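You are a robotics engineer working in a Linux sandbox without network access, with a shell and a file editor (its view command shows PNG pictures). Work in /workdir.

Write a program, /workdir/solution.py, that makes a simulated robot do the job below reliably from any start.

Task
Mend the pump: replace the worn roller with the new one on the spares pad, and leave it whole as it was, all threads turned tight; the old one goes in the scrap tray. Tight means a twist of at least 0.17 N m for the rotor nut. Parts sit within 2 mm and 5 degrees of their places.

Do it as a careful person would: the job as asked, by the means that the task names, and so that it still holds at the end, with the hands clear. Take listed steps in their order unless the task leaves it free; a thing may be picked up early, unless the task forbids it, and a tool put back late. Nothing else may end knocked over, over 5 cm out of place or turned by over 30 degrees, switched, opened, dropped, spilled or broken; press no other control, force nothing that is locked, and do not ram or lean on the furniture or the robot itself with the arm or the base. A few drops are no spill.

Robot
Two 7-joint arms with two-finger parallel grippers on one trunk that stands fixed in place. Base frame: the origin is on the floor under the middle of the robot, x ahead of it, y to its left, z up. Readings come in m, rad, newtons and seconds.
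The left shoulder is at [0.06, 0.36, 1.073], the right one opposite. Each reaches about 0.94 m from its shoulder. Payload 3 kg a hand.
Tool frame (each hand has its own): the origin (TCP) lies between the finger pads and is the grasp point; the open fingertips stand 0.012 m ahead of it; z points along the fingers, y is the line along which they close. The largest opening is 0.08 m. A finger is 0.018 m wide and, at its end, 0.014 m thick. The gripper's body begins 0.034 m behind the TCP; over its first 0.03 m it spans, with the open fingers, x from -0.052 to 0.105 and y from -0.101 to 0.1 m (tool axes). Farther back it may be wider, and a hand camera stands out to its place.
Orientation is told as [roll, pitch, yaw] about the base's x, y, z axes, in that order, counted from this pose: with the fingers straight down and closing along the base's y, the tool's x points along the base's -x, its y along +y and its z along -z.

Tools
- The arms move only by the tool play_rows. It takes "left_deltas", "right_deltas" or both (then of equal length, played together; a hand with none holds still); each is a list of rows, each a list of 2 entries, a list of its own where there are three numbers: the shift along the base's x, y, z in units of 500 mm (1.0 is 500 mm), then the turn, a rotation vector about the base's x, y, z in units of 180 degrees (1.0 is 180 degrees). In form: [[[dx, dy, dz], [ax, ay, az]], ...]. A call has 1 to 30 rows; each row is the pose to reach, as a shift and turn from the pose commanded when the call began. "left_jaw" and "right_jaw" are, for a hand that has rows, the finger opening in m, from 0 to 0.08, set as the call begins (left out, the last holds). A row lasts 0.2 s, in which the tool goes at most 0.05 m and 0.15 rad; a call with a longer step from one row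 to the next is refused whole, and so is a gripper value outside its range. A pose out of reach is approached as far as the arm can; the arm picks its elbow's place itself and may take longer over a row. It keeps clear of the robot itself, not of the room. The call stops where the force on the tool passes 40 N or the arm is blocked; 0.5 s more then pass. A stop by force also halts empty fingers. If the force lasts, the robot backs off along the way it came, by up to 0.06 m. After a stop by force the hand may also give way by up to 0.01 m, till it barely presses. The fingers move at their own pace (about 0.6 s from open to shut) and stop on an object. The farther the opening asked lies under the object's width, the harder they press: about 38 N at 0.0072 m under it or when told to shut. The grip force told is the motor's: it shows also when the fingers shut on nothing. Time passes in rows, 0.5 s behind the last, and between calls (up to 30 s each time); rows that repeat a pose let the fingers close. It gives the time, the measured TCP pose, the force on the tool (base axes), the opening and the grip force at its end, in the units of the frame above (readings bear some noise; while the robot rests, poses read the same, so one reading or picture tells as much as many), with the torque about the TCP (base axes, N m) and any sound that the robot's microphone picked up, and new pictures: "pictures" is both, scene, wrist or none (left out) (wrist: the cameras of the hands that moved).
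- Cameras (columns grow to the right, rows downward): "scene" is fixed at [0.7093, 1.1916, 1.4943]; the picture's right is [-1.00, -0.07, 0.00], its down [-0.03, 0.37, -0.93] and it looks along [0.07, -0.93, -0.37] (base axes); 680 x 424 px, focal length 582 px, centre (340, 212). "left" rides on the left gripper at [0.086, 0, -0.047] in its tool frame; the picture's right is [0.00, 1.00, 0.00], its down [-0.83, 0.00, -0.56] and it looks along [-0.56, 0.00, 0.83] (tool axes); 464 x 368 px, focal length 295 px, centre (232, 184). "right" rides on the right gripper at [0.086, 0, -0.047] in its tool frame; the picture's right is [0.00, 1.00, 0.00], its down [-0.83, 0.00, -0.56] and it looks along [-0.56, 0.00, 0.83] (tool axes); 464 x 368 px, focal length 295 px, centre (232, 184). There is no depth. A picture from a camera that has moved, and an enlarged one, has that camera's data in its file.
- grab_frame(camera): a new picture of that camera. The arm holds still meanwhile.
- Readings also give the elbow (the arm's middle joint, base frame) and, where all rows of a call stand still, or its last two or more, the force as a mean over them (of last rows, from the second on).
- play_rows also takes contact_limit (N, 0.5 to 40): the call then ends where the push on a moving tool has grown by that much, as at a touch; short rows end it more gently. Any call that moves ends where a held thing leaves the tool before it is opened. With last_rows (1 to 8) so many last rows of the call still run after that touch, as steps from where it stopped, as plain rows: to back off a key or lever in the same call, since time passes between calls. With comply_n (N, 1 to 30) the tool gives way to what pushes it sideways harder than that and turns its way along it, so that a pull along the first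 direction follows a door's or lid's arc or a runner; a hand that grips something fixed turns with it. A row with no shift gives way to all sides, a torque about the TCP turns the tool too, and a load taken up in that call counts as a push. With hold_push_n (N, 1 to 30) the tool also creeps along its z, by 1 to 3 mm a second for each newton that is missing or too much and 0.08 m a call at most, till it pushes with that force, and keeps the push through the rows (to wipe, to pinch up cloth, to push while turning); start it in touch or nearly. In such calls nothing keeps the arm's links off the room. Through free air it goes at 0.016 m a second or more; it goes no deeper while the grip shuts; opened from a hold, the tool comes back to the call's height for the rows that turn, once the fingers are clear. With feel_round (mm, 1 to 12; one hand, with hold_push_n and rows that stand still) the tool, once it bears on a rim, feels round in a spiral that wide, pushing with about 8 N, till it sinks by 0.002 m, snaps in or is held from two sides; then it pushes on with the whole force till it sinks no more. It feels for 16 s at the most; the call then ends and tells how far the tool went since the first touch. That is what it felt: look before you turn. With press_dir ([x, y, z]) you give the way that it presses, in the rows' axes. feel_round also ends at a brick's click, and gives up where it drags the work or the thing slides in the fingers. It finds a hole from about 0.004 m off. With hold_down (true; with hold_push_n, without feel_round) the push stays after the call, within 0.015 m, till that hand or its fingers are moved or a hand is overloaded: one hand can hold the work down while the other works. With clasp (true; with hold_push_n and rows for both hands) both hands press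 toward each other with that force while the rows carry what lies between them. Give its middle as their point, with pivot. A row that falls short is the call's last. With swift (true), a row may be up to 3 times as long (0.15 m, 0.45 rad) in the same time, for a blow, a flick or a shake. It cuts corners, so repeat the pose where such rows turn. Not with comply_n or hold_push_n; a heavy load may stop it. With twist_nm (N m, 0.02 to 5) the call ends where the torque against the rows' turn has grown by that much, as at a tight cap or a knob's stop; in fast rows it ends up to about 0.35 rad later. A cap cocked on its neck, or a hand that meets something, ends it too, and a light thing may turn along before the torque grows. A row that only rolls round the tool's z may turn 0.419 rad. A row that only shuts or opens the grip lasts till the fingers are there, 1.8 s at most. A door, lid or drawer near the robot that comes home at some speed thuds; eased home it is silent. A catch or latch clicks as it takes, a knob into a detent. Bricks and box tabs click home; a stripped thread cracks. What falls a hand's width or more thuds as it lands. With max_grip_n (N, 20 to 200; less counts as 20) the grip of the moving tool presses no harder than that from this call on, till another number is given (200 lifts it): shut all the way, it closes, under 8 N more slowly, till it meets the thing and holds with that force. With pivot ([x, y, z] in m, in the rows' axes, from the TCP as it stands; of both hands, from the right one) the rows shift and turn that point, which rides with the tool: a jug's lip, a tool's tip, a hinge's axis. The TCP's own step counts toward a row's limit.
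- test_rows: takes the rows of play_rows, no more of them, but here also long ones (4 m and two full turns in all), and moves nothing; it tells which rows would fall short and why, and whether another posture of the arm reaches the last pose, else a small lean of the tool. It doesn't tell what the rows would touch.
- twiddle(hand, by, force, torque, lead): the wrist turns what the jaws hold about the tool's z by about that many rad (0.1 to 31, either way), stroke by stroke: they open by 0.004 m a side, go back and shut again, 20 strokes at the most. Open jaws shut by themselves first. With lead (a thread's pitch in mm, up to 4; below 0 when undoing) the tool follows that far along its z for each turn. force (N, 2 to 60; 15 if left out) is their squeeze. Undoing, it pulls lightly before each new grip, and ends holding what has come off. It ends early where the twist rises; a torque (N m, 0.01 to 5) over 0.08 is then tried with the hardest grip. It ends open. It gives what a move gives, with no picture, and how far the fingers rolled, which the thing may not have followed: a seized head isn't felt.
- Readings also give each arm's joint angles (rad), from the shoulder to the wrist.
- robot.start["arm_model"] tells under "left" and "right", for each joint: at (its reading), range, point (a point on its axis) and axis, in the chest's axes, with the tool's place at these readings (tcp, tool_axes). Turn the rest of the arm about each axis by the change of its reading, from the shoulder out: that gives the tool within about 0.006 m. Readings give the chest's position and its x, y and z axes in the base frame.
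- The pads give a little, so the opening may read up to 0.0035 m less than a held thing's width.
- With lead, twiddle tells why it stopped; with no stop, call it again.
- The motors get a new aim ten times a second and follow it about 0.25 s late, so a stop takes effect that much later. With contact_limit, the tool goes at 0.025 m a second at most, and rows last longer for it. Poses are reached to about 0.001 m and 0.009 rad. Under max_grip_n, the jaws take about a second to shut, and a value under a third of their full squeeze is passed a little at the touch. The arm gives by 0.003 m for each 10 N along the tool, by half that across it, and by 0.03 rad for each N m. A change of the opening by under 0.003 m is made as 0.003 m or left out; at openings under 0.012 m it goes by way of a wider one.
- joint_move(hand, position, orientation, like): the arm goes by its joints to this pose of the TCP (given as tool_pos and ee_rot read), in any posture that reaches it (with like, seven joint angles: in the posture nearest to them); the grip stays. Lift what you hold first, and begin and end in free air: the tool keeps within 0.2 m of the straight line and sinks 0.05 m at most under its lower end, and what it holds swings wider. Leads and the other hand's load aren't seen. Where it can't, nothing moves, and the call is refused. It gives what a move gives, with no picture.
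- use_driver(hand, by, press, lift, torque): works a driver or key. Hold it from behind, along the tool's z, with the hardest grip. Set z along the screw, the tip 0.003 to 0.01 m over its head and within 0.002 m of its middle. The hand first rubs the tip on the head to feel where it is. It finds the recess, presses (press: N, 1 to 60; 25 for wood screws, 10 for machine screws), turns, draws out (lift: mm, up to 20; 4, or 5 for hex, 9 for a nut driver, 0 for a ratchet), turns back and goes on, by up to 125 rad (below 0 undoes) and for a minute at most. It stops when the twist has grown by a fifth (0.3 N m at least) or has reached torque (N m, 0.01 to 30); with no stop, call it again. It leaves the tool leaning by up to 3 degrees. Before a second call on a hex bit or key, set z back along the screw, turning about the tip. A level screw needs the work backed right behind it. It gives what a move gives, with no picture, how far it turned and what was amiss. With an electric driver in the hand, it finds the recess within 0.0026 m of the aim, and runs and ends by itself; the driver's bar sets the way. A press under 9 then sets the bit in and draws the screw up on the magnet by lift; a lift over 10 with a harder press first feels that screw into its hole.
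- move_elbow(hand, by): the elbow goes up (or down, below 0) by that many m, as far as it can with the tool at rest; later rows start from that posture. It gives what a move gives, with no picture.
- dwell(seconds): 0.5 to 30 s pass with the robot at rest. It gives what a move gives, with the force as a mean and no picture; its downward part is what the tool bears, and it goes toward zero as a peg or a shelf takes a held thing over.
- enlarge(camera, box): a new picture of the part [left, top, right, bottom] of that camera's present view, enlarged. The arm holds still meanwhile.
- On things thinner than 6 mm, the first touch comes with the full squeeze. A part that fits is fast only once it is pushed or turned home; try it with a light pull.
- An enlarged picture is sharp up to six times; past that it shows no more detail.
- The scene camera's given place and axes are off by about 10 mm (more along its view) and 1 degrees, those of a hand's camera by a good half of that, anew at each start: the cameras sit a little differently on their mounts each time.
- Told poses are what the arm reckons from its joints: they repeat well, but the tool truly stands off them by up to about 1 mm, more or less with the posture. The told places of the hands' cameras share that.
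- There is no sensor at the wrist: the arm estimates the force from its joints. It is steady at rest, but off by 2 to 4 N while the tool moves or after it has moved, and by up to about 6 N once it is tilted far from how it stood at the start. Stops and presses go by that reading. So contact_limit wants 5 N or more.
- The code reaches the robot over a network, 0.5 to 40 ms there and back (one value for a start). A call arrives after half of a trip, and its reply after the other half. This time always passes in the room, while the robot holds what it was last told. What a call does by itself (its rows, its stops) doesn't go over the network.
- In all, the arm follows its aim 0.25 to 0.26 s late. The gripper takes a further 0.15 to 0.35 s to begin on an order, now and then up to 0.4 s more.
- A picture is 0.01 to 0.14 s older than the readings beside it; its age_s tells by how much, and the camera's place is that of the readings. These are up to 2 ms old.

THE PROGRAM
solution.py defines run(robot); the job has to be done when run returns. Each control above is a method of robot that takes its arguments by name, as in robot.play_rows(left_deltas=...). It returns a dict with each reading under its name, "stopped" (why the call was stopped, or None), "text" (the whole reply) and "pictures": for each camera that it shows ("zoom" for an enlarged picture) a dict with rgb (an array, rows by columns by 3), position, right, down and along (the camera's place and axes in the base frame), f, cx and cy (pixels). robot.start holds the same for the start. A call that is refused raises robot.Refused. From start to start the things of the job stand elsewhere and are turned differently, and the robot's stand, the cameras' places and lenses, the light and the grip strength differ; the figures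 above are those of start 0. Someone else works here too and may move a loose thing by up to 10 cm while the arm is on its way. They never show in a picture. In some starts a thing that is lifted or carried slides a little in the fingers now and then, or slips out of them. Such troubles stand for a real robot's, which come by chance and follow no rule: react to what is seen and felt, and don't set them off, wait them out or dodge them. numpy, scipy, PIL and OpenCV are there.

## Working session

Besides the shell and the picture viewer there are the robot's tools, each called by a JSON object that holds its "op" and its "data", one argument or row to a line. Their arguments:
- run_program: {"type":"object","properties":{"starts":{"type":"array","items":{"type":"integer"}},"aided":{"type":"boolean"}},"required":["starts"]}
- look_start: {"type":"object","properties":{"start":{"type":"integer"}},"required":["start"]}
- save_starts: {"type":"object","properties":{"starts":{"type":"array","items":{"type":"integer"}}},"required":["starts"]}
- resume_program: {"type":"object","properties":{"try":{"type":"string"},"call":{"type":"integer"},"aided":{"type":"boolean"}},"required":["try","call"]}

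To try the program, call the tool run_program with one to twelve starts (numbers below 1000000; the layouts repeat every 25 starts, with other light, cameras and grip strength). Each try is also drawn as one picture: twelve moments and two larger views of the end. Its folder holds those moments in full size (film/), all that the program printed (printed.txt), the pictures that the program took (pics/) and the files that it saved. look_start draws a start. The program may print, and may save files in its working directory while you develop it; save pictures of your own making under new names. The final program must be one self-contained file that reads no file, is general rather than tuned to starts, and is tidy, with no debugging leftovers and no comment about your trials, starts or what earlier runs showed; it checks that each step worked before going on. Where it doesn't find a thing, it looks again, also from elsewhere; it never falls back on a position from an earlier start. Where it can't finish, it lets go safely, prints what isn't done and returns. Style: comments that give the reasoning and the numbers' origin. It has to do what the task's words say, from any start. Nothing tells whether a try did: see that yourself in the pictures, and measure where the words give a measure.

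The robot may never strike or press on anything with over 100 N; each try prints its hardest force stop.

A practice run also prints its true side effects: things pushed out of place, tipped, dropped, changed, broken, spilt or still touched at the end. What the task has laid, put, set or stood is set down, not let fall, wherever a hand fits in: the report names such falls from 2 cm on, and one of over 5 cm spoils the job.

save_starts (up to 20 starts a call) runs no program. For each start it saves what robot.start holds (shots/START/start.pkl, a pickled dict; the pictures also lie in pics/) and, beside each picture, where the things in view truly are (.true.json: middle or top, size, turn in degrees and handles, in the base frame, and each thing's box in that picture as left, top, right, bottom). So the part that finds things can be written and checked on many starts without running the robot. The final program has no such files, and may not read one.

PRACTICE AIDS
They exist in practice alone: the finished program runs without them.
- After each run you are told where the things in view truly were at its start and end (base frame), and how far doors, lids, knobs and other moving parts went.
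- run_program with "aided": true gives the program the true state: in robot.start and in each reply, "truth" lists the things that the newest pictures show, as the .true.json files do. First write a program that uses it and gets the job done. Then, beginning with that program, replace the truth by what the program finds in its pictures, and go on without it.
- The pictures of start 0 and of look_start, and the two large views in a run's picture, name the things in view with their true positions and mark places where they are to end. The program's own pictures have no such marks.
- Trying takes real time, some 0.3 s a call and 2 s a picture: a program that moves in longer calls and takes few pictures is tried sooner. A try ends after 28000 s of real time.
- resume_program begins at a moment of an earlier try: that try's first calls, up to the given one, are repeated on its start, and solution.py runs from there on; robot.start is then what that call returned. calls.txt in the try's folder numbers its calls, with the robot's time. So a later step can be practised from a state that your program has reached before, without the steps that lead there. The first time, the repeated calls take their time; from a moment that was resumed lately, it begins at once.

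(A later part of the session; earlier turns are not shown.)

```bash
cd /workdir; python3 -c "
from PIL import Image
for c in ['scene']:
  for part in range(2):
    W,H=680,424
    im=Image.new('RGB',(W*3,H*4))
    for i in range(12):
        s=part*12+i
        im.paste(Image.open(f'shots/{s}/pics/000_{c}.png'),((i%3)*W,(i//3)*H))
    im.save(f'dev/m_{c}{part}.png')
W,H=464,368
for part in range(3):
    im=Image.new('RGB',(W*4,H*4))
    for i in range(8):
        s=part*8+i
        im.paste(Image.open(f'shots/{s}/pics/000_right.png'),((i%2)*2*W,(i//2)*H))
        im.paste(Image.open(f'shots/{s}/pics/000_left.png'),((i%2)*2*W+W,(i//2)*H))
    im.save(f'dev/m_w{part}.png')
"
```

```text
(no output)
```

View /workdir/dev/m_scene0.png

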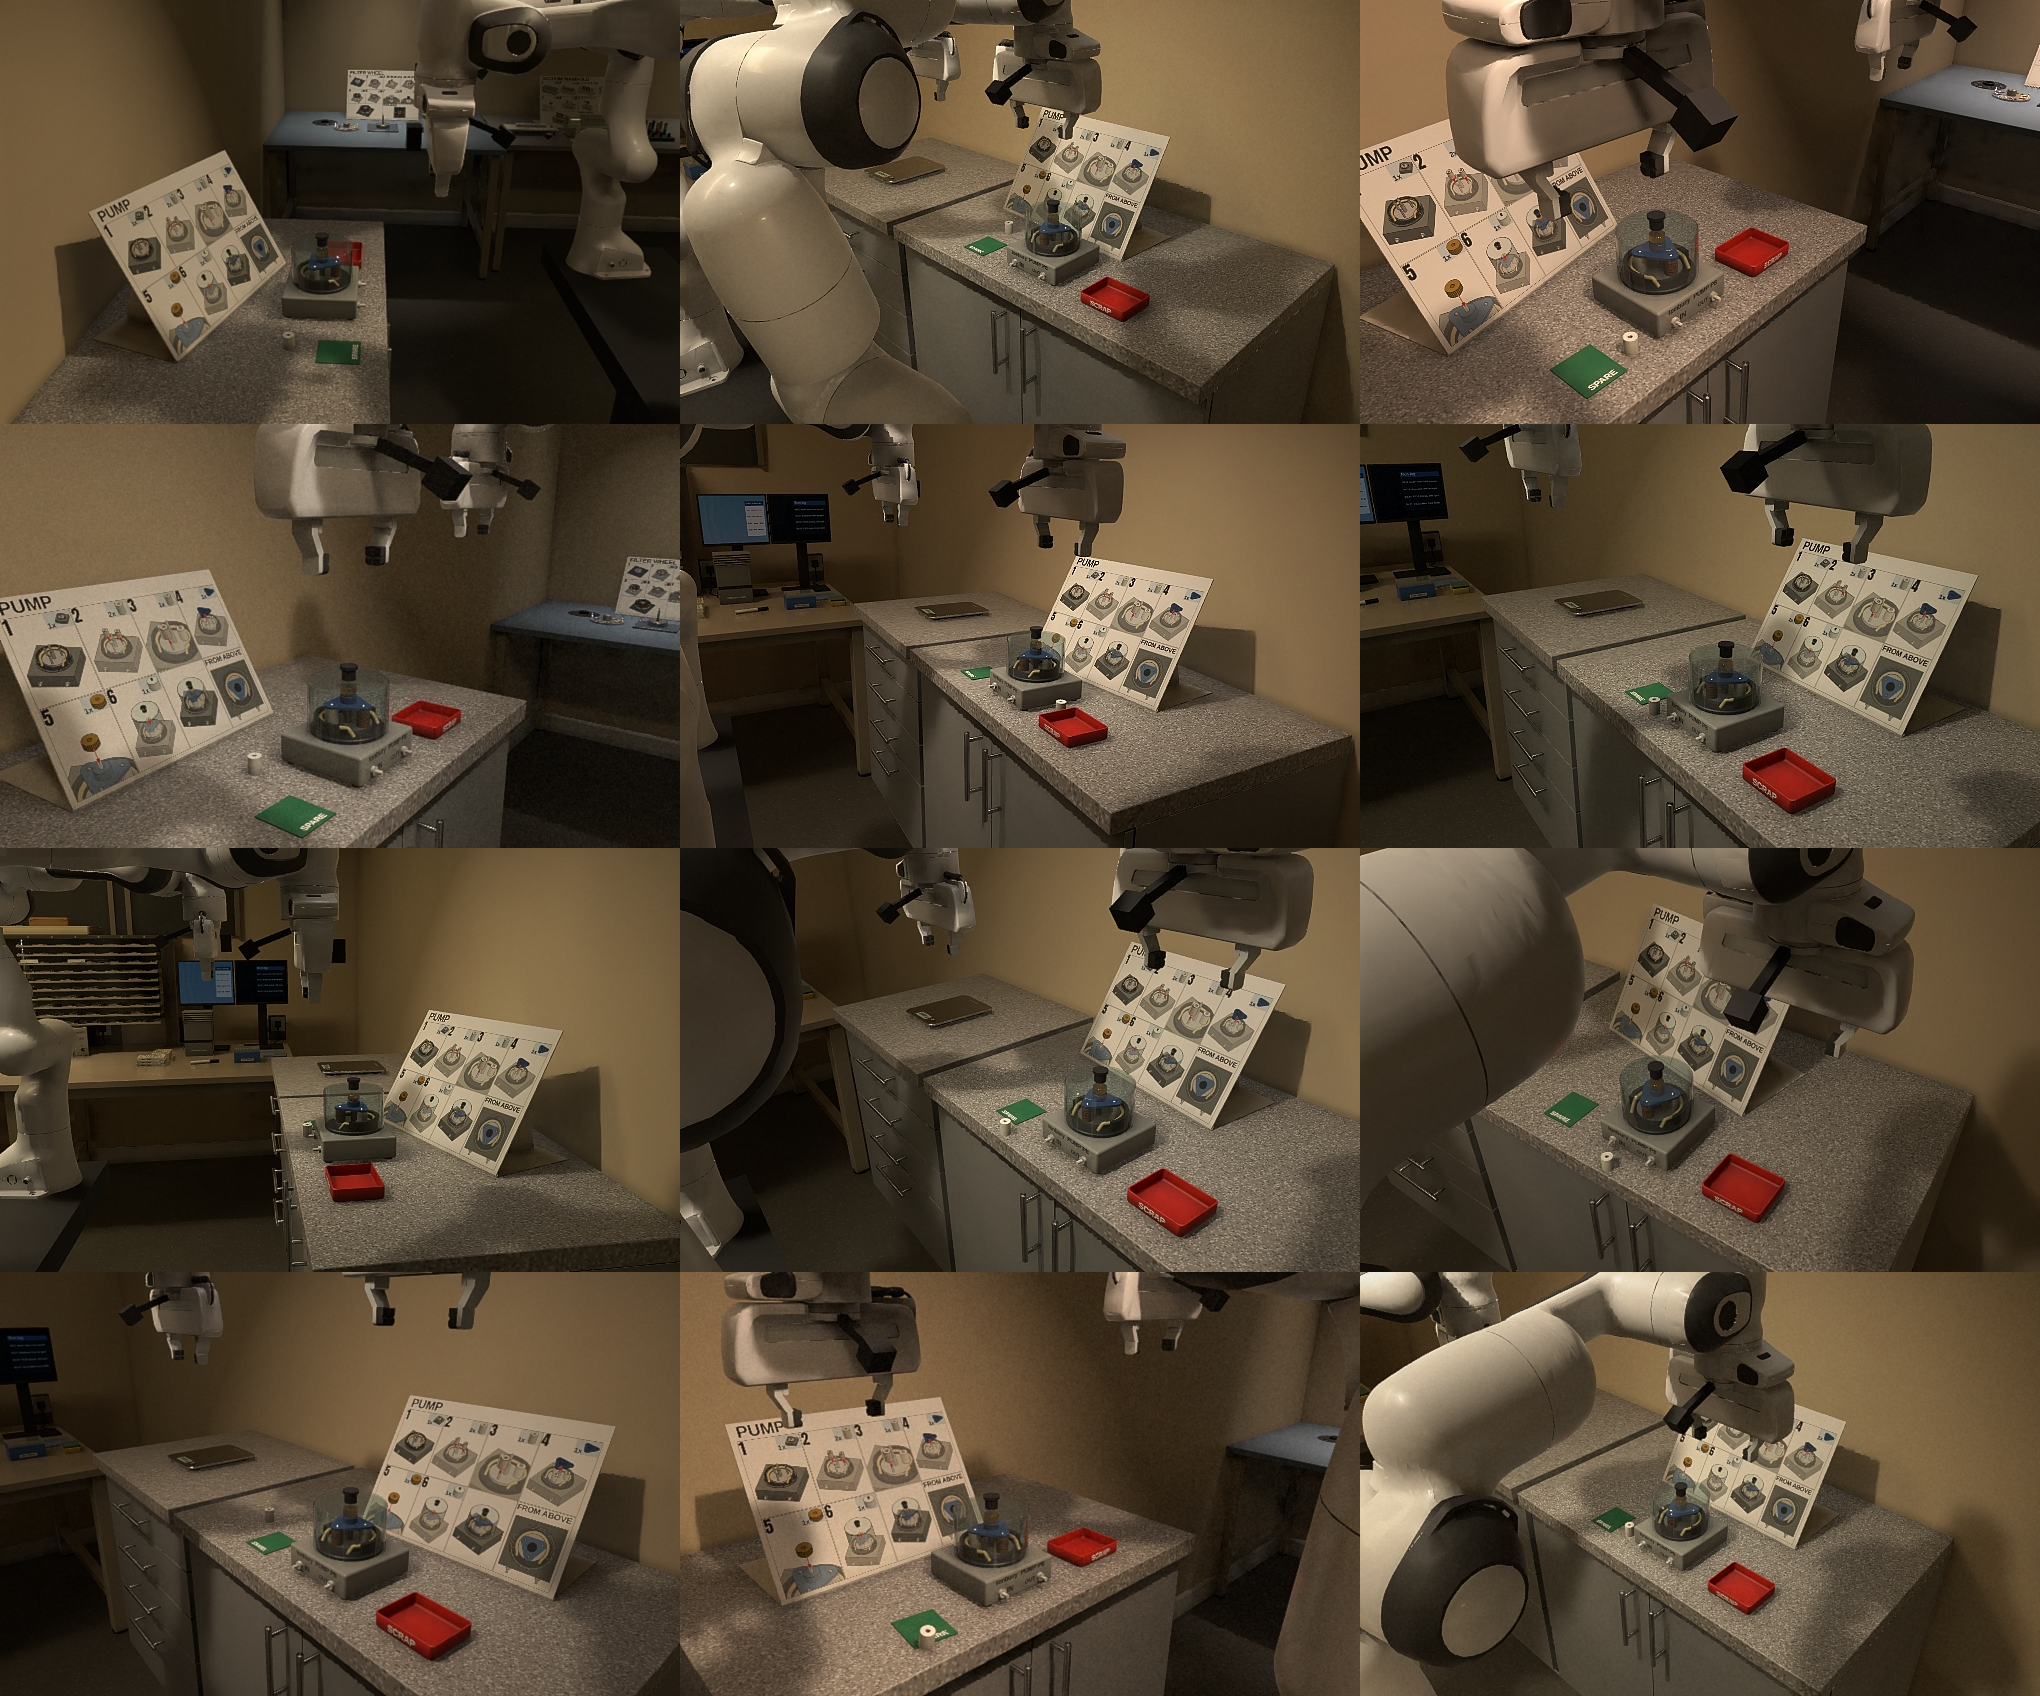

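View /workdir/dev/m_w0.png

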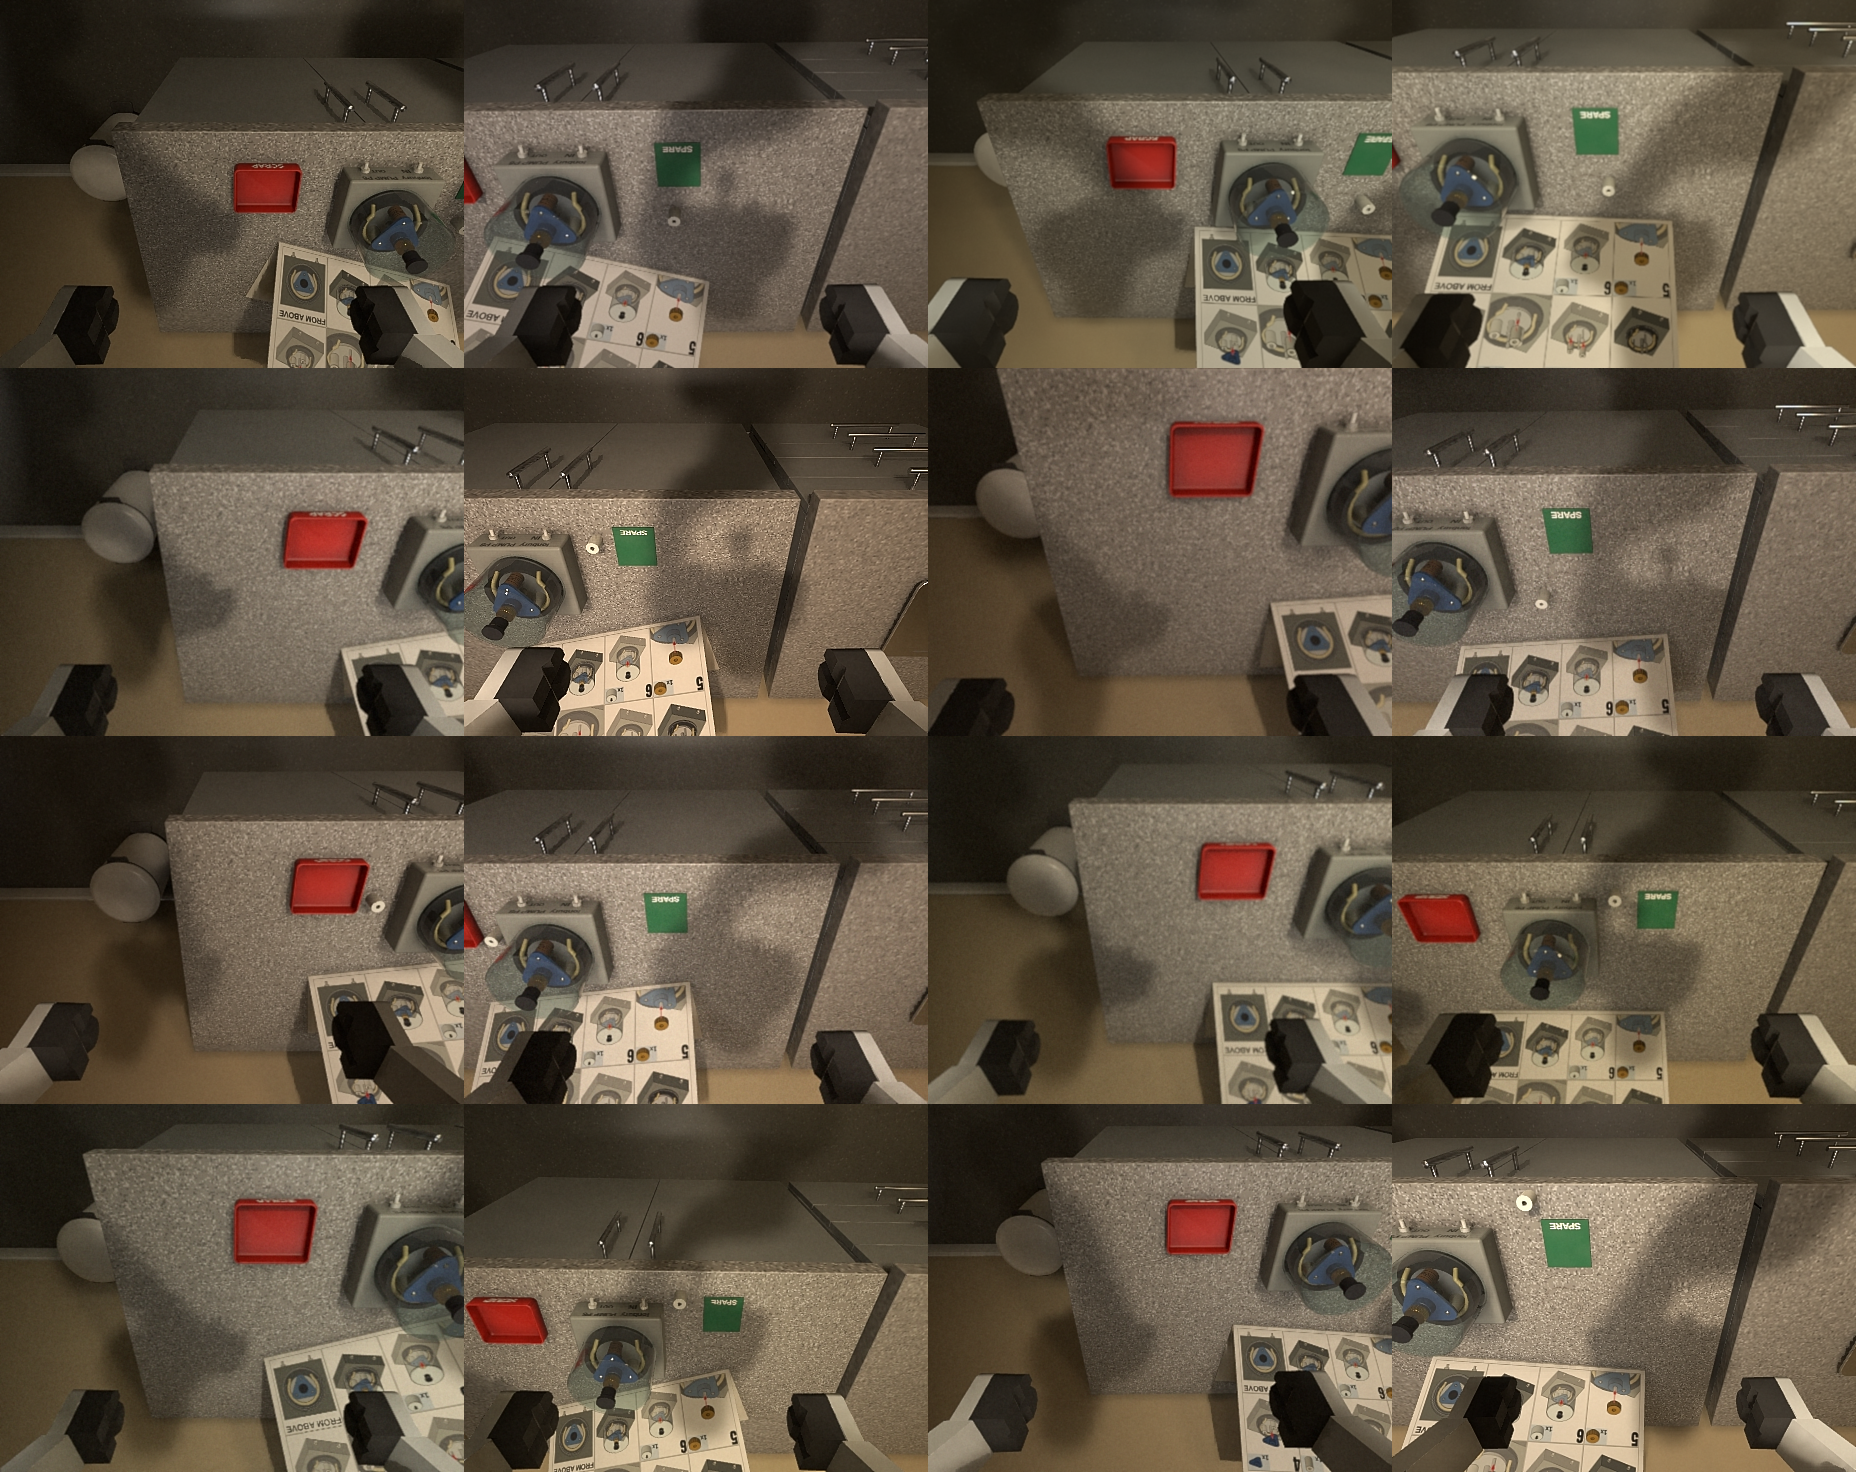

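```bash
cd /workdir; cat > dev/lib.py <<'EOF'
import numpy as np, pickle
from scipy.spatial.transform import Rotation as Rot
R0 = np.diag([-1.0, 1.0, -1.0])
class Arm:
    def __init__(s, robot, hand):
        s.r=robot; s.h=hand
        s.last=robot.start
        s.p=np.array(robot.start[hand+'_tool_pos']); s.R=Rot.from_euler('xyz',robot.start[hand+'_ee_rot'])
    def pos(s): return np.array(s.last[s.h+'_tool_pos'])
    def rot(s): return Rot.from_euler('xyz',s.last[s.h+'_ee_rot'])
    def sync(s): s.p=s.pos(); s.R=s.rot()
    def go(s,p=None,R=None,jaw=None,step=0.04,astep=0.13,hold=1,**kw):
        p=s.p if p is None else np.array(p,float); R=s.R if R is None else R
        while True:
            d=p-s.p; rv=(R*s.R.inv()).as_rotvec()
            n=max(1,int(np.ceil(max(np.linalg.norm(d)/step,np.linalg.norm(rv)/astep))))
            m=min(n,30-hold)
            rows=[[list(d*(i+1)/n/0.5),list(rv*(i+1)/n/np.pi)] for i in range(m)]
            if m==n: rows+=[rows[-1]]*hold
            a={s.h+'_deltas':rows}
            if jaw is not None: a[s.h+'_jaw']=jaw
            s.last=s.r.play_rows(**a,**kw)
            if s.last['stopped']:
                print('STOP',s.last['stopped']); s.sync(); return s.last
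            s.p=s.p+d*m/n; s.R=Rot.from_rotvec(rv*m/n)*s.R
            if m==n: return s.last
    def show(s,tag=''):
        l=s.last;h=s.h
        print(tag,'t',l['t'],'pos',l[h+'_tool_pos'],'rot',l[h+'_ee_rot'],'F',l[h+'_wrist_force'],'T',l[h+'_torque'],'gap',l[h+'_finger_gap'],l[h+'_finger_force'],'cmd',np.round(s.p,4))
def E(r,p,y): return Rot.from_euler('xyz',[r,p,y])
def truth(rep,name):
    return [t for t in rep['truth'] if t['name']==name]
EOF
cat > dev/e1.py <<'EOF'
def run(robot):
    print(robot.start.keys()); print(robot.start['truth'])
    r=robot.enlarge(camera='scene',box=[0,130,280,390]); print(r['text']); print(r.keys())
    r=robot.enlarge(camera='scene',box=[270,220,430,370])
    L=Arm(robot,'left'); Rr=Arm(robot,'right')
    Rr.go([0.5,-0.35,1.22])
    c=np.array([0.703,0.12,0.984])
    L.go([0.70,0.12,1.22]); L.show()
    r=L.go([0.70,0.12,1.12],pictures='wrist'); L.show(); print(r['text'])
    r=L.go([0.66,0.12,1.06],pictures='wrist'); L.show()
    r=robot.enlarge(camera='left',box=[132,100,332,300]); print(r['text'])
    print({k:v for k,v in r['pictures']['zoom'].items() if k!='rgb'}, r['pictures']['zoom']['rgb'].shape)
    r=L.go([0.66,0.12,1.25],E(0,-0.5,0),pictures='wrist'); L.show()
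    r=robot.enlarge(camera='left',box=[60,40,404,368])
EOF
cat dev/lib.py dev/e1.py > solution.py
```

```text
(no output)
```

{"op": "run_program", "data": {
  "starts": [3],
  "aided": true
}}

```text
start 3: the program ran to its end; ended at 9 s after 9 calls; force stops 0; side effects: none; picture: runs/003_start3/film.png
truly, at the start (base frame, m): roller middle [0.717, 0.144, 0.947], turned -90.0 degrees; roller middle [0.717, 0.096, 0.947], turned -90.0 degrees; roller middle [0.786, 0.242, 0.884], turned 120.0 degrees; rotor plate middle [0.696, 0.12, 0.969], turned -90.0 degrees; rotor nut middle [0.703, 0.12, 0.984], turned -90.0 degrees; pump guard middle [0.703, 0.12, 0.972], turned -90.0 degrees; worn roller middle [0.675, 0.12, 0.947], turned -90.0 degrees; scrap top [0.668, -0.08, 0.874], turned -90.0 degrees; scrap tray middle [0.668, -0.08, 0.882], turned -90.0 degrees; spares pad middle [0.658, 0.3, 0.871], turned -90.0 degrees; peristaltic pump middle [0.695, 0.12, 0.93], turned -90.0 degrees
truly, at the end (base frame, m): roller middle [0.717, 0.144, 0.947], turned -90.0 degrees; roller middle [0.786, 0.242, 0.884], turned 120.0 degrees; rotor plate middle [0.696, 0.12, 0.969], turned -90.0 degrees; rotor nut middle [0.703, 0.12, 0.984], turned -90.0 degrees; pump guard middle [0.703, 0.12, 0.972], turned -90.0 degrees; worn roller middle [0.675, 0.12, 0.947], turned -90.0 degrees; scrap top [0.668, -0.08, 0.874], turned -90.0 degrees; peristaltic pump middle [0.695, 0.12, 0.93], turned -90.0 degrees; spares pad middle [0.658, 0.3, 0.871], turned -90.0 degrees; scrap tray middle [0.668, -0.08, 0.882], turned -90.0 degrees
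[0.126, 0.126, 0.104], 'yaw': -90.0, 'tilt': 0, 'foot_top_z': [0.92, 1.024]}, {'name': 'worn roller', 'centre': [0.675, 0.12, 0.947], 'size': [0.021, 0.021, 0.028], 'yaw': -90.0, 'tilt': 0, 'foot_top_z': [0.933, 0.961]}, {'name': 'scrap', 'top': [0.668, -0.08, 0.874], 'size': [0.104, 0.084], 'yaw': -90.0}, {'name': 'scrap tray', 'centre': [0.668, -0.08, 0.882], 'size': [0.11, 0.09, 0.025], 'yaw': -90.0, 'tilt': 0, 'foot_top_z': [0.87, 0.895]}, {'name': 'spares pad', 'centre': [0.658, 0.3, 0.871], 'size': [0.07, 0.08, 0.003], 'yaw': -90.0, 'tilt': 0, 'foot_top_z': [0.87, 0.873]}, {'name': 'peristaltic pump', 'centre': [0.695, 0.12, 0.93], 'size': [0.15, 0.166, 0.12], 'yaw': -90.0, 'tilt': 0, 'foot_top_z': [0.87, 0.99]}]
1.63 times; it has an f, cx and cy of its own
dict_keys(['stopped', 'text', '1.63 times; it has an f, cx and cy of its own', 'truth', 'pictures'])
 t 4.7 pos [0.7, 0.1202, 1.22] rot [0.0, 0.0, -0.002] F [0.3, -0.2, -0.7] T [-0.06, -0.18, -0.24] gap 0.08 0.1 cmd [0.7  0.12 1.22]
 t 6.0 pos [0.7001, 0.1201, 1.1194] rot [-0.002, 0.001, 0.0] F [-0.2, 0.0, -1.3] T [-0.05, -0.09, -0.04] gap 0.08 0.1 cmd [0.7  0.12 1.12]
t: 6.0
left_tool_pos: [0.7001, 0.1201, 1.1194]
left_ee_rot: [-0.002, 0.001, 0.0]
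left_wrist_force: [-0.2, 0.0, -1.3]
left_torque: [-0.05, -0.09, -0.04]
left_finger_gap: 0.08
left_finger_force: 0.1
left_joint angles: [0.215, 0.421, 0.183, 1.374, -0.075, 1.356, 0.4]
left_elbow: [0.2551, 0.302, 1.3291]
right_tool_pos: [0.5001, -0.3499, 1.2204]
right_ee_rot: [0.0, 0.0, 0.0]
right_wrist_force: [-0.3, -0.3, -2.2]
right_torque: [-0.03, 0.19, -0.09]
right_finger_gap: 0.08
right_finger_force: 0.1
right_joint angles: [0.126, -0.379, -0.084, 2.082, -0.031, 1.435, 0.051]
right_elbow: [0.021, -0.3719, 1.397]
left joints allow a turn about the tool's z of: [4.189, -1.745]
chest position: [0.0002, 0.0002, 1.073]
chest axes: [[1.0, 0.0, -0.0001], [0.0, 1.0, 0.0], [0.0001, 0.0, 1.0]]
 t 7.1 pos [0.6599, 0.1205, 1.06] rot [0.0, 0.0, 0.0] F [0.2, -0.4, -2.2] T [-0.12, -0.17, -0.04] gap 0.08 0.2 cmd [0.66 0.12 1.06]
1.84 times; it has an f, cx and cy of its own
{'position': array([0.5743, 0.12  , 1.1073]), 'right': array([ 1.e-03,  1.e+00, -9.e-04]), 'down': array([ 8.264e-01, -2.000e-04,  5.631e-01]), 'along': array([ 0.5631, -0.0014, -0.8264]), 'f': 542.1, 'cx': 232.0, 'cy': 154.6, 'age_s': 0.073} (368, 464, 3)
 t 8.9 pos [0.6602, 0.1203, 1.2506] rot [-0.004, -0.496, 0.002] F [-0.4, -1.0, 1.1] T [0.11, 0.03, -0.25] gap 0.08 0.1 cmd [0.66 0.12 1.25]
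```

```bash
cd /workdir; ls -R runs/003_start3 | head -60; cat runs/003_start3/calls.txt
```

```text
runs/003_start3:
calls.txt
film
film.png
pics
printed.txt
solution.py

runs/003_start3/film:
00_0s.png
01_0s.png
02_0s.png
03_6s.png
04_6s.png
05_6s.png
06_6s.png
07_6s.png
08_6s.png
09_9s.png
10_9s.png
11_9s.png

runs/003_start3/pics:
000_left.json
000_left.png
000_right.json
000_right.png
000_scene.json
000_scene.png
001_zoom.json
001_zoom.png
002_zoom.json
002_zoom.png
005_left.json
005_left.png
007_left.json
007_left.png
008_zoom.json
008_zoom.png
009_left.json
009_left.png
010_zoom.json
010_zoom.png
1 0.0 s enlarge
2 0.1 s enlarge
3 2.0 s play_rows
4 4.7 s play_rows
5 6.0 s play_rows
6 7.1 s play_rows
7 7.1 s enlarge
8 8.9 s play_rows
9 8.9 s enlarge
```

```bash
cd /workdir; cat > dev/mont.py <<'EOF'
import sys
from PIL import Image, ImageDraw
out=sys.argv[1]; cols=int(sys.argv[2]); sc=float(sys.argv[3]); fs=sys.argv[4:]
ims=[Image.open(f).convert('RGB') for f in fs]
ims=[i.resize((int(i.width*sc),int(i.height*sc)),Image.BICUBIC) for i in ims]
W=max(i.width for i in ims);H=max(i.height for i in ims)
m=Image.new('RGB',(W*cols,H*((len(ims)+cols-1)//cols)))
d=ImageDraw.Draw(m)
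for k,i in enumerate(ims):
    m.paste(i,((k%cols)*W,(k//cols)*H)); d.text(((k%cols)*W+3,(k//cols)*H+3),'/'.join(fs[k].split('/')[-3::2]),fill=(255,255,0))
m.save(out)
EOF
cd runs/003_start3/pics; python3 /workdir/dev/mont.py /workdir/dev/m.png 2 1.5 001_zoom.png 002_zoom.png 005_left.png 007_left.png 008_zoom.png 010_zoom.png
```

```text
(no output)
```

View /workdir/dev/m.png

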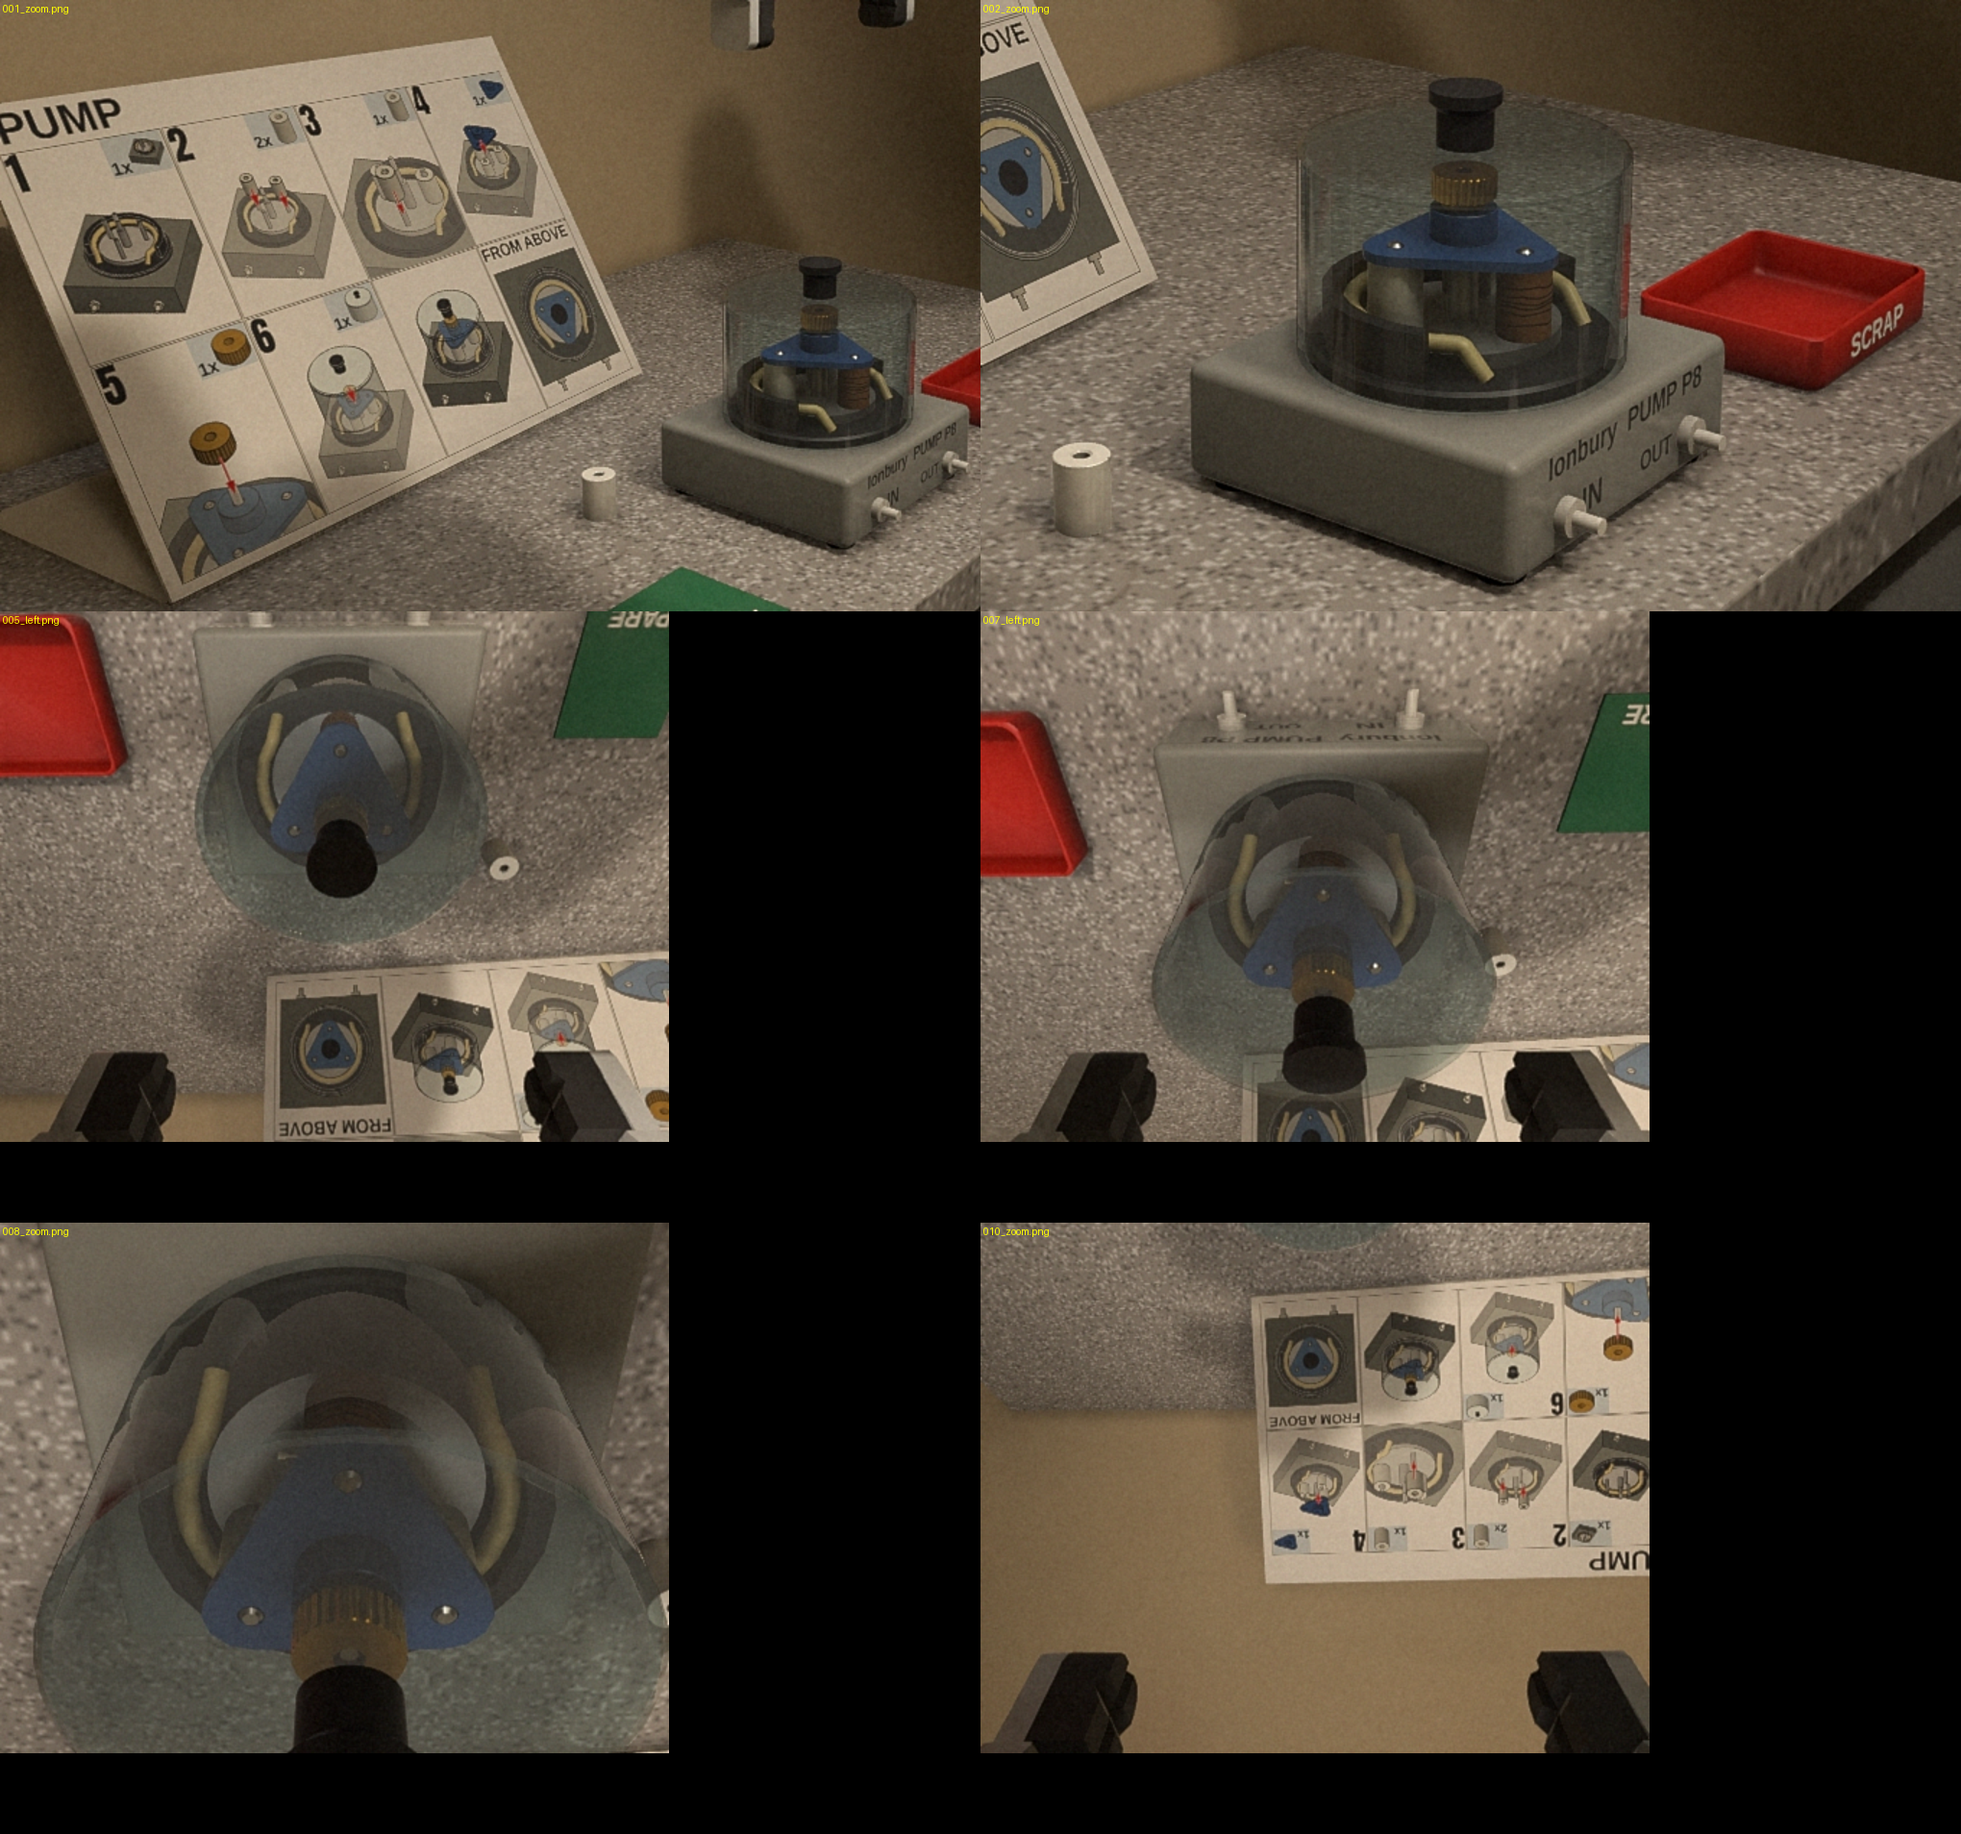

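```bash
cd /workdir; cat > dev/e2.py <<'EOF'
def brief(r):
    print('   ',[l for l in r['text'].split('\n') if not l.startswith(('right','chest','left_joint','left_elbow'))], r['stopped'])
def run(robot):
    L=Arm(robot,'left'); Rr=Arm(robot,'right')
    Rr.go([0.5,-0.35,1.22])
    c=np.array(truth(robot.start,'rotor nut')[0]['centre']); x,y=c[:2]
    L.go([x,y,1.07],E(0,0,0),jaw=0.05); 
    r=L.go([x,y,1.016],step=0.02,pictures='wrist'); L.show()
    r=L.go(jaw=0.0,max_grip_n=40,hold=3); brief(r)
    r=L.go([x,y,1.03],step=0.005,hold=3); brief(r)
    r=L.go([x,y,1.11],step=0.015,pictures='wrist'); brief(r)
    robot.enlarge(camera='scene',box=[290,200,410,360])
    L.go([x-0.03,y+0.31,1.11],step=0.03)
    L.go([x-0.03,y+0.31,0.975],step=0.03)
    r=L.go([x-0.03,y+0.31,0.955],contact_limit=6); brief(r)
    r=L.go(jaw=0.05,hold=2,pictures='wrist'); brief(r); print(truth(r,'pump guard'))
    L.go([x-0.03,y+0.31,1.07])
    L.go([x,y,1.07],pictures='wrist')
    L.go([x,y,1.02],pictures='wrist',jaw=0.04)
    robot.enlarge(camera='left',box=[172,200,292,320])
    r=L.go([x,y,0.990],step=0.01,pictures='wrist'); brief(r)
    r=robot.twiddle(hand='left',by=-6.28,force=30,torque=0.5,lead=-1.0); brief(r)
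    r=robot.enlarge(camera='scene',box=[310,240,390,320]); print(truth(r,'rotor nut'))
EOF
cat dev/lib.py dev/e2.py > solution.py
```

```text
(no output)
```

{"op": "run_program", "data": {
  "starts": [3],
  "aided": true
}}

```text
start 3: the program ran to its end; ended at 61 s after 18 calls; force stops 0; side effects: pp guard on the floor; picture: runs/004_start3/film.png
truly, at the start (base frame, m): roller middle [0.717, 0.144, 0.947], turned -90.0 degrees; roller middle [0.717, 0.096, 0.947], turned -90.0 degrees; roller middle [0.786, 0.242, 0.884], turned 120.0 degrees; rotor plate middle [0.696, 0.12, 0.969], turned -90.0 degrees; rotor nut middle [0.703, 0.12, 0.984], turned -90.0 degrees; pump guard middle [0.703, 0.12, 0.972], turned -90.0 degrees; worn roller middle [0.675, 0.12, 0.947], turned -90.0 degrees; scrap top [0.668, -0.08, 0.874], turned -90.0 degrees; scrap tray middle [0.668, -0.08, 0.882], turned -90.0 degrees; spares pad middle [0.658, 0.3, 0.871], turned -90.0 degrees; peristaltic pump middle [0.695, 0.12, 0.93], turned -90.0 degrees
truly, at the end (base frame, m): roller middle [0.717, 0.144, 0.947], turned -90.0 degrees; roller middle [0.717, 0.096, 0.947], turned -90.0 degrees; roller middle [0.786, 0.242, 0.884], turned 120.0 degrees; rotor plate middle [0.696, 0.12, 0.97], turned -90.0 degrees; rotor nut middle [0.703, 0.12, 0.985], turned -90.0 degrees; worn roller middle [0.675, 0.12, 0.947], turned -90.0 degrees; scrap top [0.668, -0.08, 0.874], turned -90.0 degrees; peristaltic pump middle [0.695, 0.12, 0.93], turned -90.0 degrees; spares pad middle [0.658, 0.3, 0.871], turned -90.0 degrees; scrap tray middle [0.668, -0.08, 0.882], turned -90.0 degrees; leaflet middle [1.003, 0.267, 1.003], turned -85.0 degrees
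ft_mean force: [0.05, 0.16, -1.43]', 'left_torque: [-0.07, -0.07, 0.11]', 'left_finger_gap: 0.0276', 'left_finger_force: 35.2', "left joints allow a turn about the tool's z of: [4.363, -1.745]", 'heard: pop'] None
    ['t: 9.6', 'left_tool_pos: [0.7029, 0.1202, 1.0295]', 'left_ee_rot: [-0.002, 0.001, 0.0]', 'left_wrist_force: [-0.1, -0.2, -2.2]', 'left_mean force: [-0.19, -0.17, -2.29]', 'left_torque: [0.03, -0.04, -0.31]', 'left_finger_gap: 0.0276', 'left_finger_force: 36.4', "left joints allow a turn about the tool's z of: [4.363, -1.745]"] None
    ['t: 11.5', 'left_tool_pos: [0.7029, 0.1203, 1.1097]', 'left_ee_rot: [-0.002, 0.001, 0.0]', 'left_wrist_force: [0.9, 0.5, -3.2]', 'left_torque: [0.0, -0.04, -0.19]', 'left_finger_gap: 0.0276', 'left_finger_force: 36.5', "left joints allow a turn about the tool's z of: [4.189, -1.745]"] None
STOP stopped in row 4 (left hand): the held thing left the tool; the commanded pose is now the measured one
    ['t: 18.6', 'left_tool_pos: [0.6733, 0.4299, 0.9548]', 'left_ee_rot: [-0.002, 0.0, 0.0]', 'left_wrist_force: [1.0, 0.2, -1.3]', 'left_torque: [-0.07, -0.01, -0.03]', 'left_finger_gap: 0.0', 'left_finger_force: 27.8', "left joints allow a turn about the tool's z of: [3.665, -2.269]", 'heard: thud, thud, thud'] None
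    ['t: 20.4', 'left_tool_pos: [0.6733, 0.4299, 0.9548]', 'left_ee_rot: [-0.002, 0.0, 0.0]', 'left_wrist_force: [1.3, 0.1, -1.2]', 'left_mean force: [1.14, 0.09, -1.22]', 'left_torque: [-0.06, 0.02, -0.02]', 'left_finger_gap: 0.05', 'left_finger_force: 0.1', "left joints allow a turn about the tool's z of: [3.665, -2.269]"] None
[{'name': 'pump guard', 'centre': [-0.017, 0.54, 0.053], 'size': [0.126, 0.126, 0.104], 'yaw': 74.0, 'tilt': 155, 'foot_top_z': [-0.025, 0.131]}]
    ['t: 26.7', 'left_tool_pos: [0.7031, 0.1196, 0.9896]', 'left_ee_rot: [-0.002, 0.0, 0.0]', 'left_wrist_force: [0.7, 0.4, -1.3]', 'left_torque: [-0.07, -0.11, 0.1]', 'left_finger_gap: 0.04', 'left_finger_force: 0.0', "left joints allow a turn about the tool's z of: [4.363, -1.745]"] None
    ['t: 60.5', 'left_tool_pos: [0.7028, 0.1198, 0.991]', 'left_ee_rot: [0.002, -0.005, -0.005]', 'left_wrist_force: [0.4, 1.0, -1.5]', 'left_mean force: [0.52, 1.12, -1.55]', 'left_torque: [-0.04, 0.01, -0.18]', 'left_finger_gap: 0.0384', 'left_finger_force: 0.0', 'fingers rolled: -6.283', 'strokes: 3'] None
[{'name': 'rotor nut', 'centre': [0.703, 0.12, 0.985], 'size': [0.025, 0.025, 0.014], 'yaw': -90.0, 'tilt': 0, 'foot_top_z': [0.978, 0.992]}]
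```

```bash
cd /workdir/runs/004_start3; cat printed.txt | cut -c1-420; cat calls.txt; cd pics; ls *.png;  python3 /workdir/dev/mont.py /workdir/dev/m.png 3 1.0 $(ls 0*.png | grep -v 000_)
```

```text
 t 6.1 pos [0.7032, 0.1205, 1.0163] rot [0.0, 0.001, 0.0] F [0.2, 0.2, -1.1] T [0.01, -0.12, -0.02] gap 0.05 0.1 cmd [0.703 0.12  1.016]
    ['t: 7.9', 'left_tool_pos: [0.7033, 0.1201, 1.0162]', 'left_ee_rot: [-0.002, 0.001, 0.0]', 'left_wrist_force: [0.4, 0.4, -1.4]', 'left_mean force: [0.05, 0.16, -1.43]', 'left_torque: [-0.07, -0.07, 0.11]', 'left_finger_gap: 0.0276', 'left_finger_force: 35.2', "left joints allow a turn about the tool's z of: [4.363, -1.745]", 'heard: pop'] None
    ['t: 9.6', 'left_tool_pos: [0.7029, 0.1202, 1.0295]', 'left_ee_rot: [-0.002, 0.001, 0.0]', 'left_wrist_force: [-0.1, -0.2, -2.2]', 'left_mean force: [-0.19, -0.17, -2.29]', 'left_torque: [0.03, -0.04, -0.31]', 'left_finger_gap: 0.0276', 'left_finger_force: 36.4', "left joints allow a turn about the tool's z of: [4.363, -1.745]"] None
    ['t: 11.5', 'left_tool_pos: [0.7029, 0.1203, 1.1097]', 'left_ee_rot: [-0.002, 0.001, 0.0]', 'left_wrist_force: [0.9, 0.5, -3.2]', 'left_torque: [0.0, -0.04, -0.19]', 'left_finger_gap: 0.0276', 'left_finger_force: 36.5', "left joints allow a turn about the tool's z of: [4.189, -1.745]"] None
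STOP stopped in row 4 (left hand): the held thing left the tool; the commanded pose is now the measured one
    ['t: 18.6', 'left_tool_pos: [0.6733, 0.4299, 0.9548]', 'left_ee_rot: [-0.002, 0.0, 0.0]', 'left_wrist_force: [1.0, 0.2, -1.3]', 'left_torque: [-0.07, -0.01, -0.03]', 'left_finger_gap: 0.0', 'left_finger_force: 27.8', "left joints allow a turn about the tool's z of: [3.665, -2.269]", 'heard: thud, thud, thud'] None
    ['t: 20.4', 'left_tool_pos: [0.6733, 0.4299, 0.9548]', 'left_ee_rot: [-0.002, 0.0, 0.0]', 'left_wrist_force: [1.3, 0.1, -1.2]', 'left_mean force: [1.14, 0.09, -1.22]', 'left_torque: [-0.06, 0.02, -0.02]', 'left_finger_gap: 0.05', 'left_finger_force: 0.1', "left joints allow a turn about the tool's z of: [3.665, -2.269]"] None
[{'name': 'pump guard', 'centre': [-0.017, 0.54, 0.053], 'size': [0.126, 0.126, 0.104], 'yaw': 74.0, 'tilt': 155, 'foot_top_z': [-0.025, 0.131]}]
    ['t: 26.7', 'left_tool_pos: [0.7031, 0.1196, 0.9896]', 'left_ee_rot: [-0.002, 0.0, 0.0]', 'left_wrist_force: [0.7, 0.4, -1.3]', 'left_torque: [-0.07, -0.11, 0.1]', 'left_finger_gap: 0.04', 'left_finger_force: 0.0', "left joints allow a turn about the tool's z of: [4.363, -1.745]"] None
    ['t: 60.5', 'left_tool_pos: [0.7028, 0.1198, 0.991]', 'left_ee_rot: [0.002, -0.005, -0.005]', 'left_wrist_force: [0.4, 1.0, -1.5]', 'left_mean force: [0.52, 1.12, -1.55]', 'left_torque: [-0.04, 0.01, -0.18]', 'left_finger_gap: 0.0384', 'left_finger_force: 0.0', 'fingers rolled: -6.283', 'strokes: 3'] None
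[{'name': 'rotor nut', 'centre': [0.703, 0.12, 0.985], 'size': [0.025, 0.025, 0.014], 'yaw': -90.0, 'tilt': 0, 'foot_top_z': [0.978, 0.992]}]
1 1.9 s play_rows
2 4.8 s play_rows
3 6.1 s play_rows
4 7.9 s play_rows
5 9.6 s play_rows
6 11.5 s play_rows
7 11.5 s enlarge
8 14.5 s play_rows
9 15.8 s play_rows
10 18.6 s play_rows
11 20.4 s play_rows
12 21.7 s play_rows
13 24.0 s play_rows
14 25.1 s play_rows
15 25.1 s enlarge
16 26.7 s play_rows
17 60.5 s twiddle
18 60.5 s enlarge
000_left.png
000_right.png
000_scene.png
003_left.png
007_left.png
009_zoom.png
014_left.png
016_left.png
018_left.png
019_zoom.png
020_left.png
023_zoom.png
```

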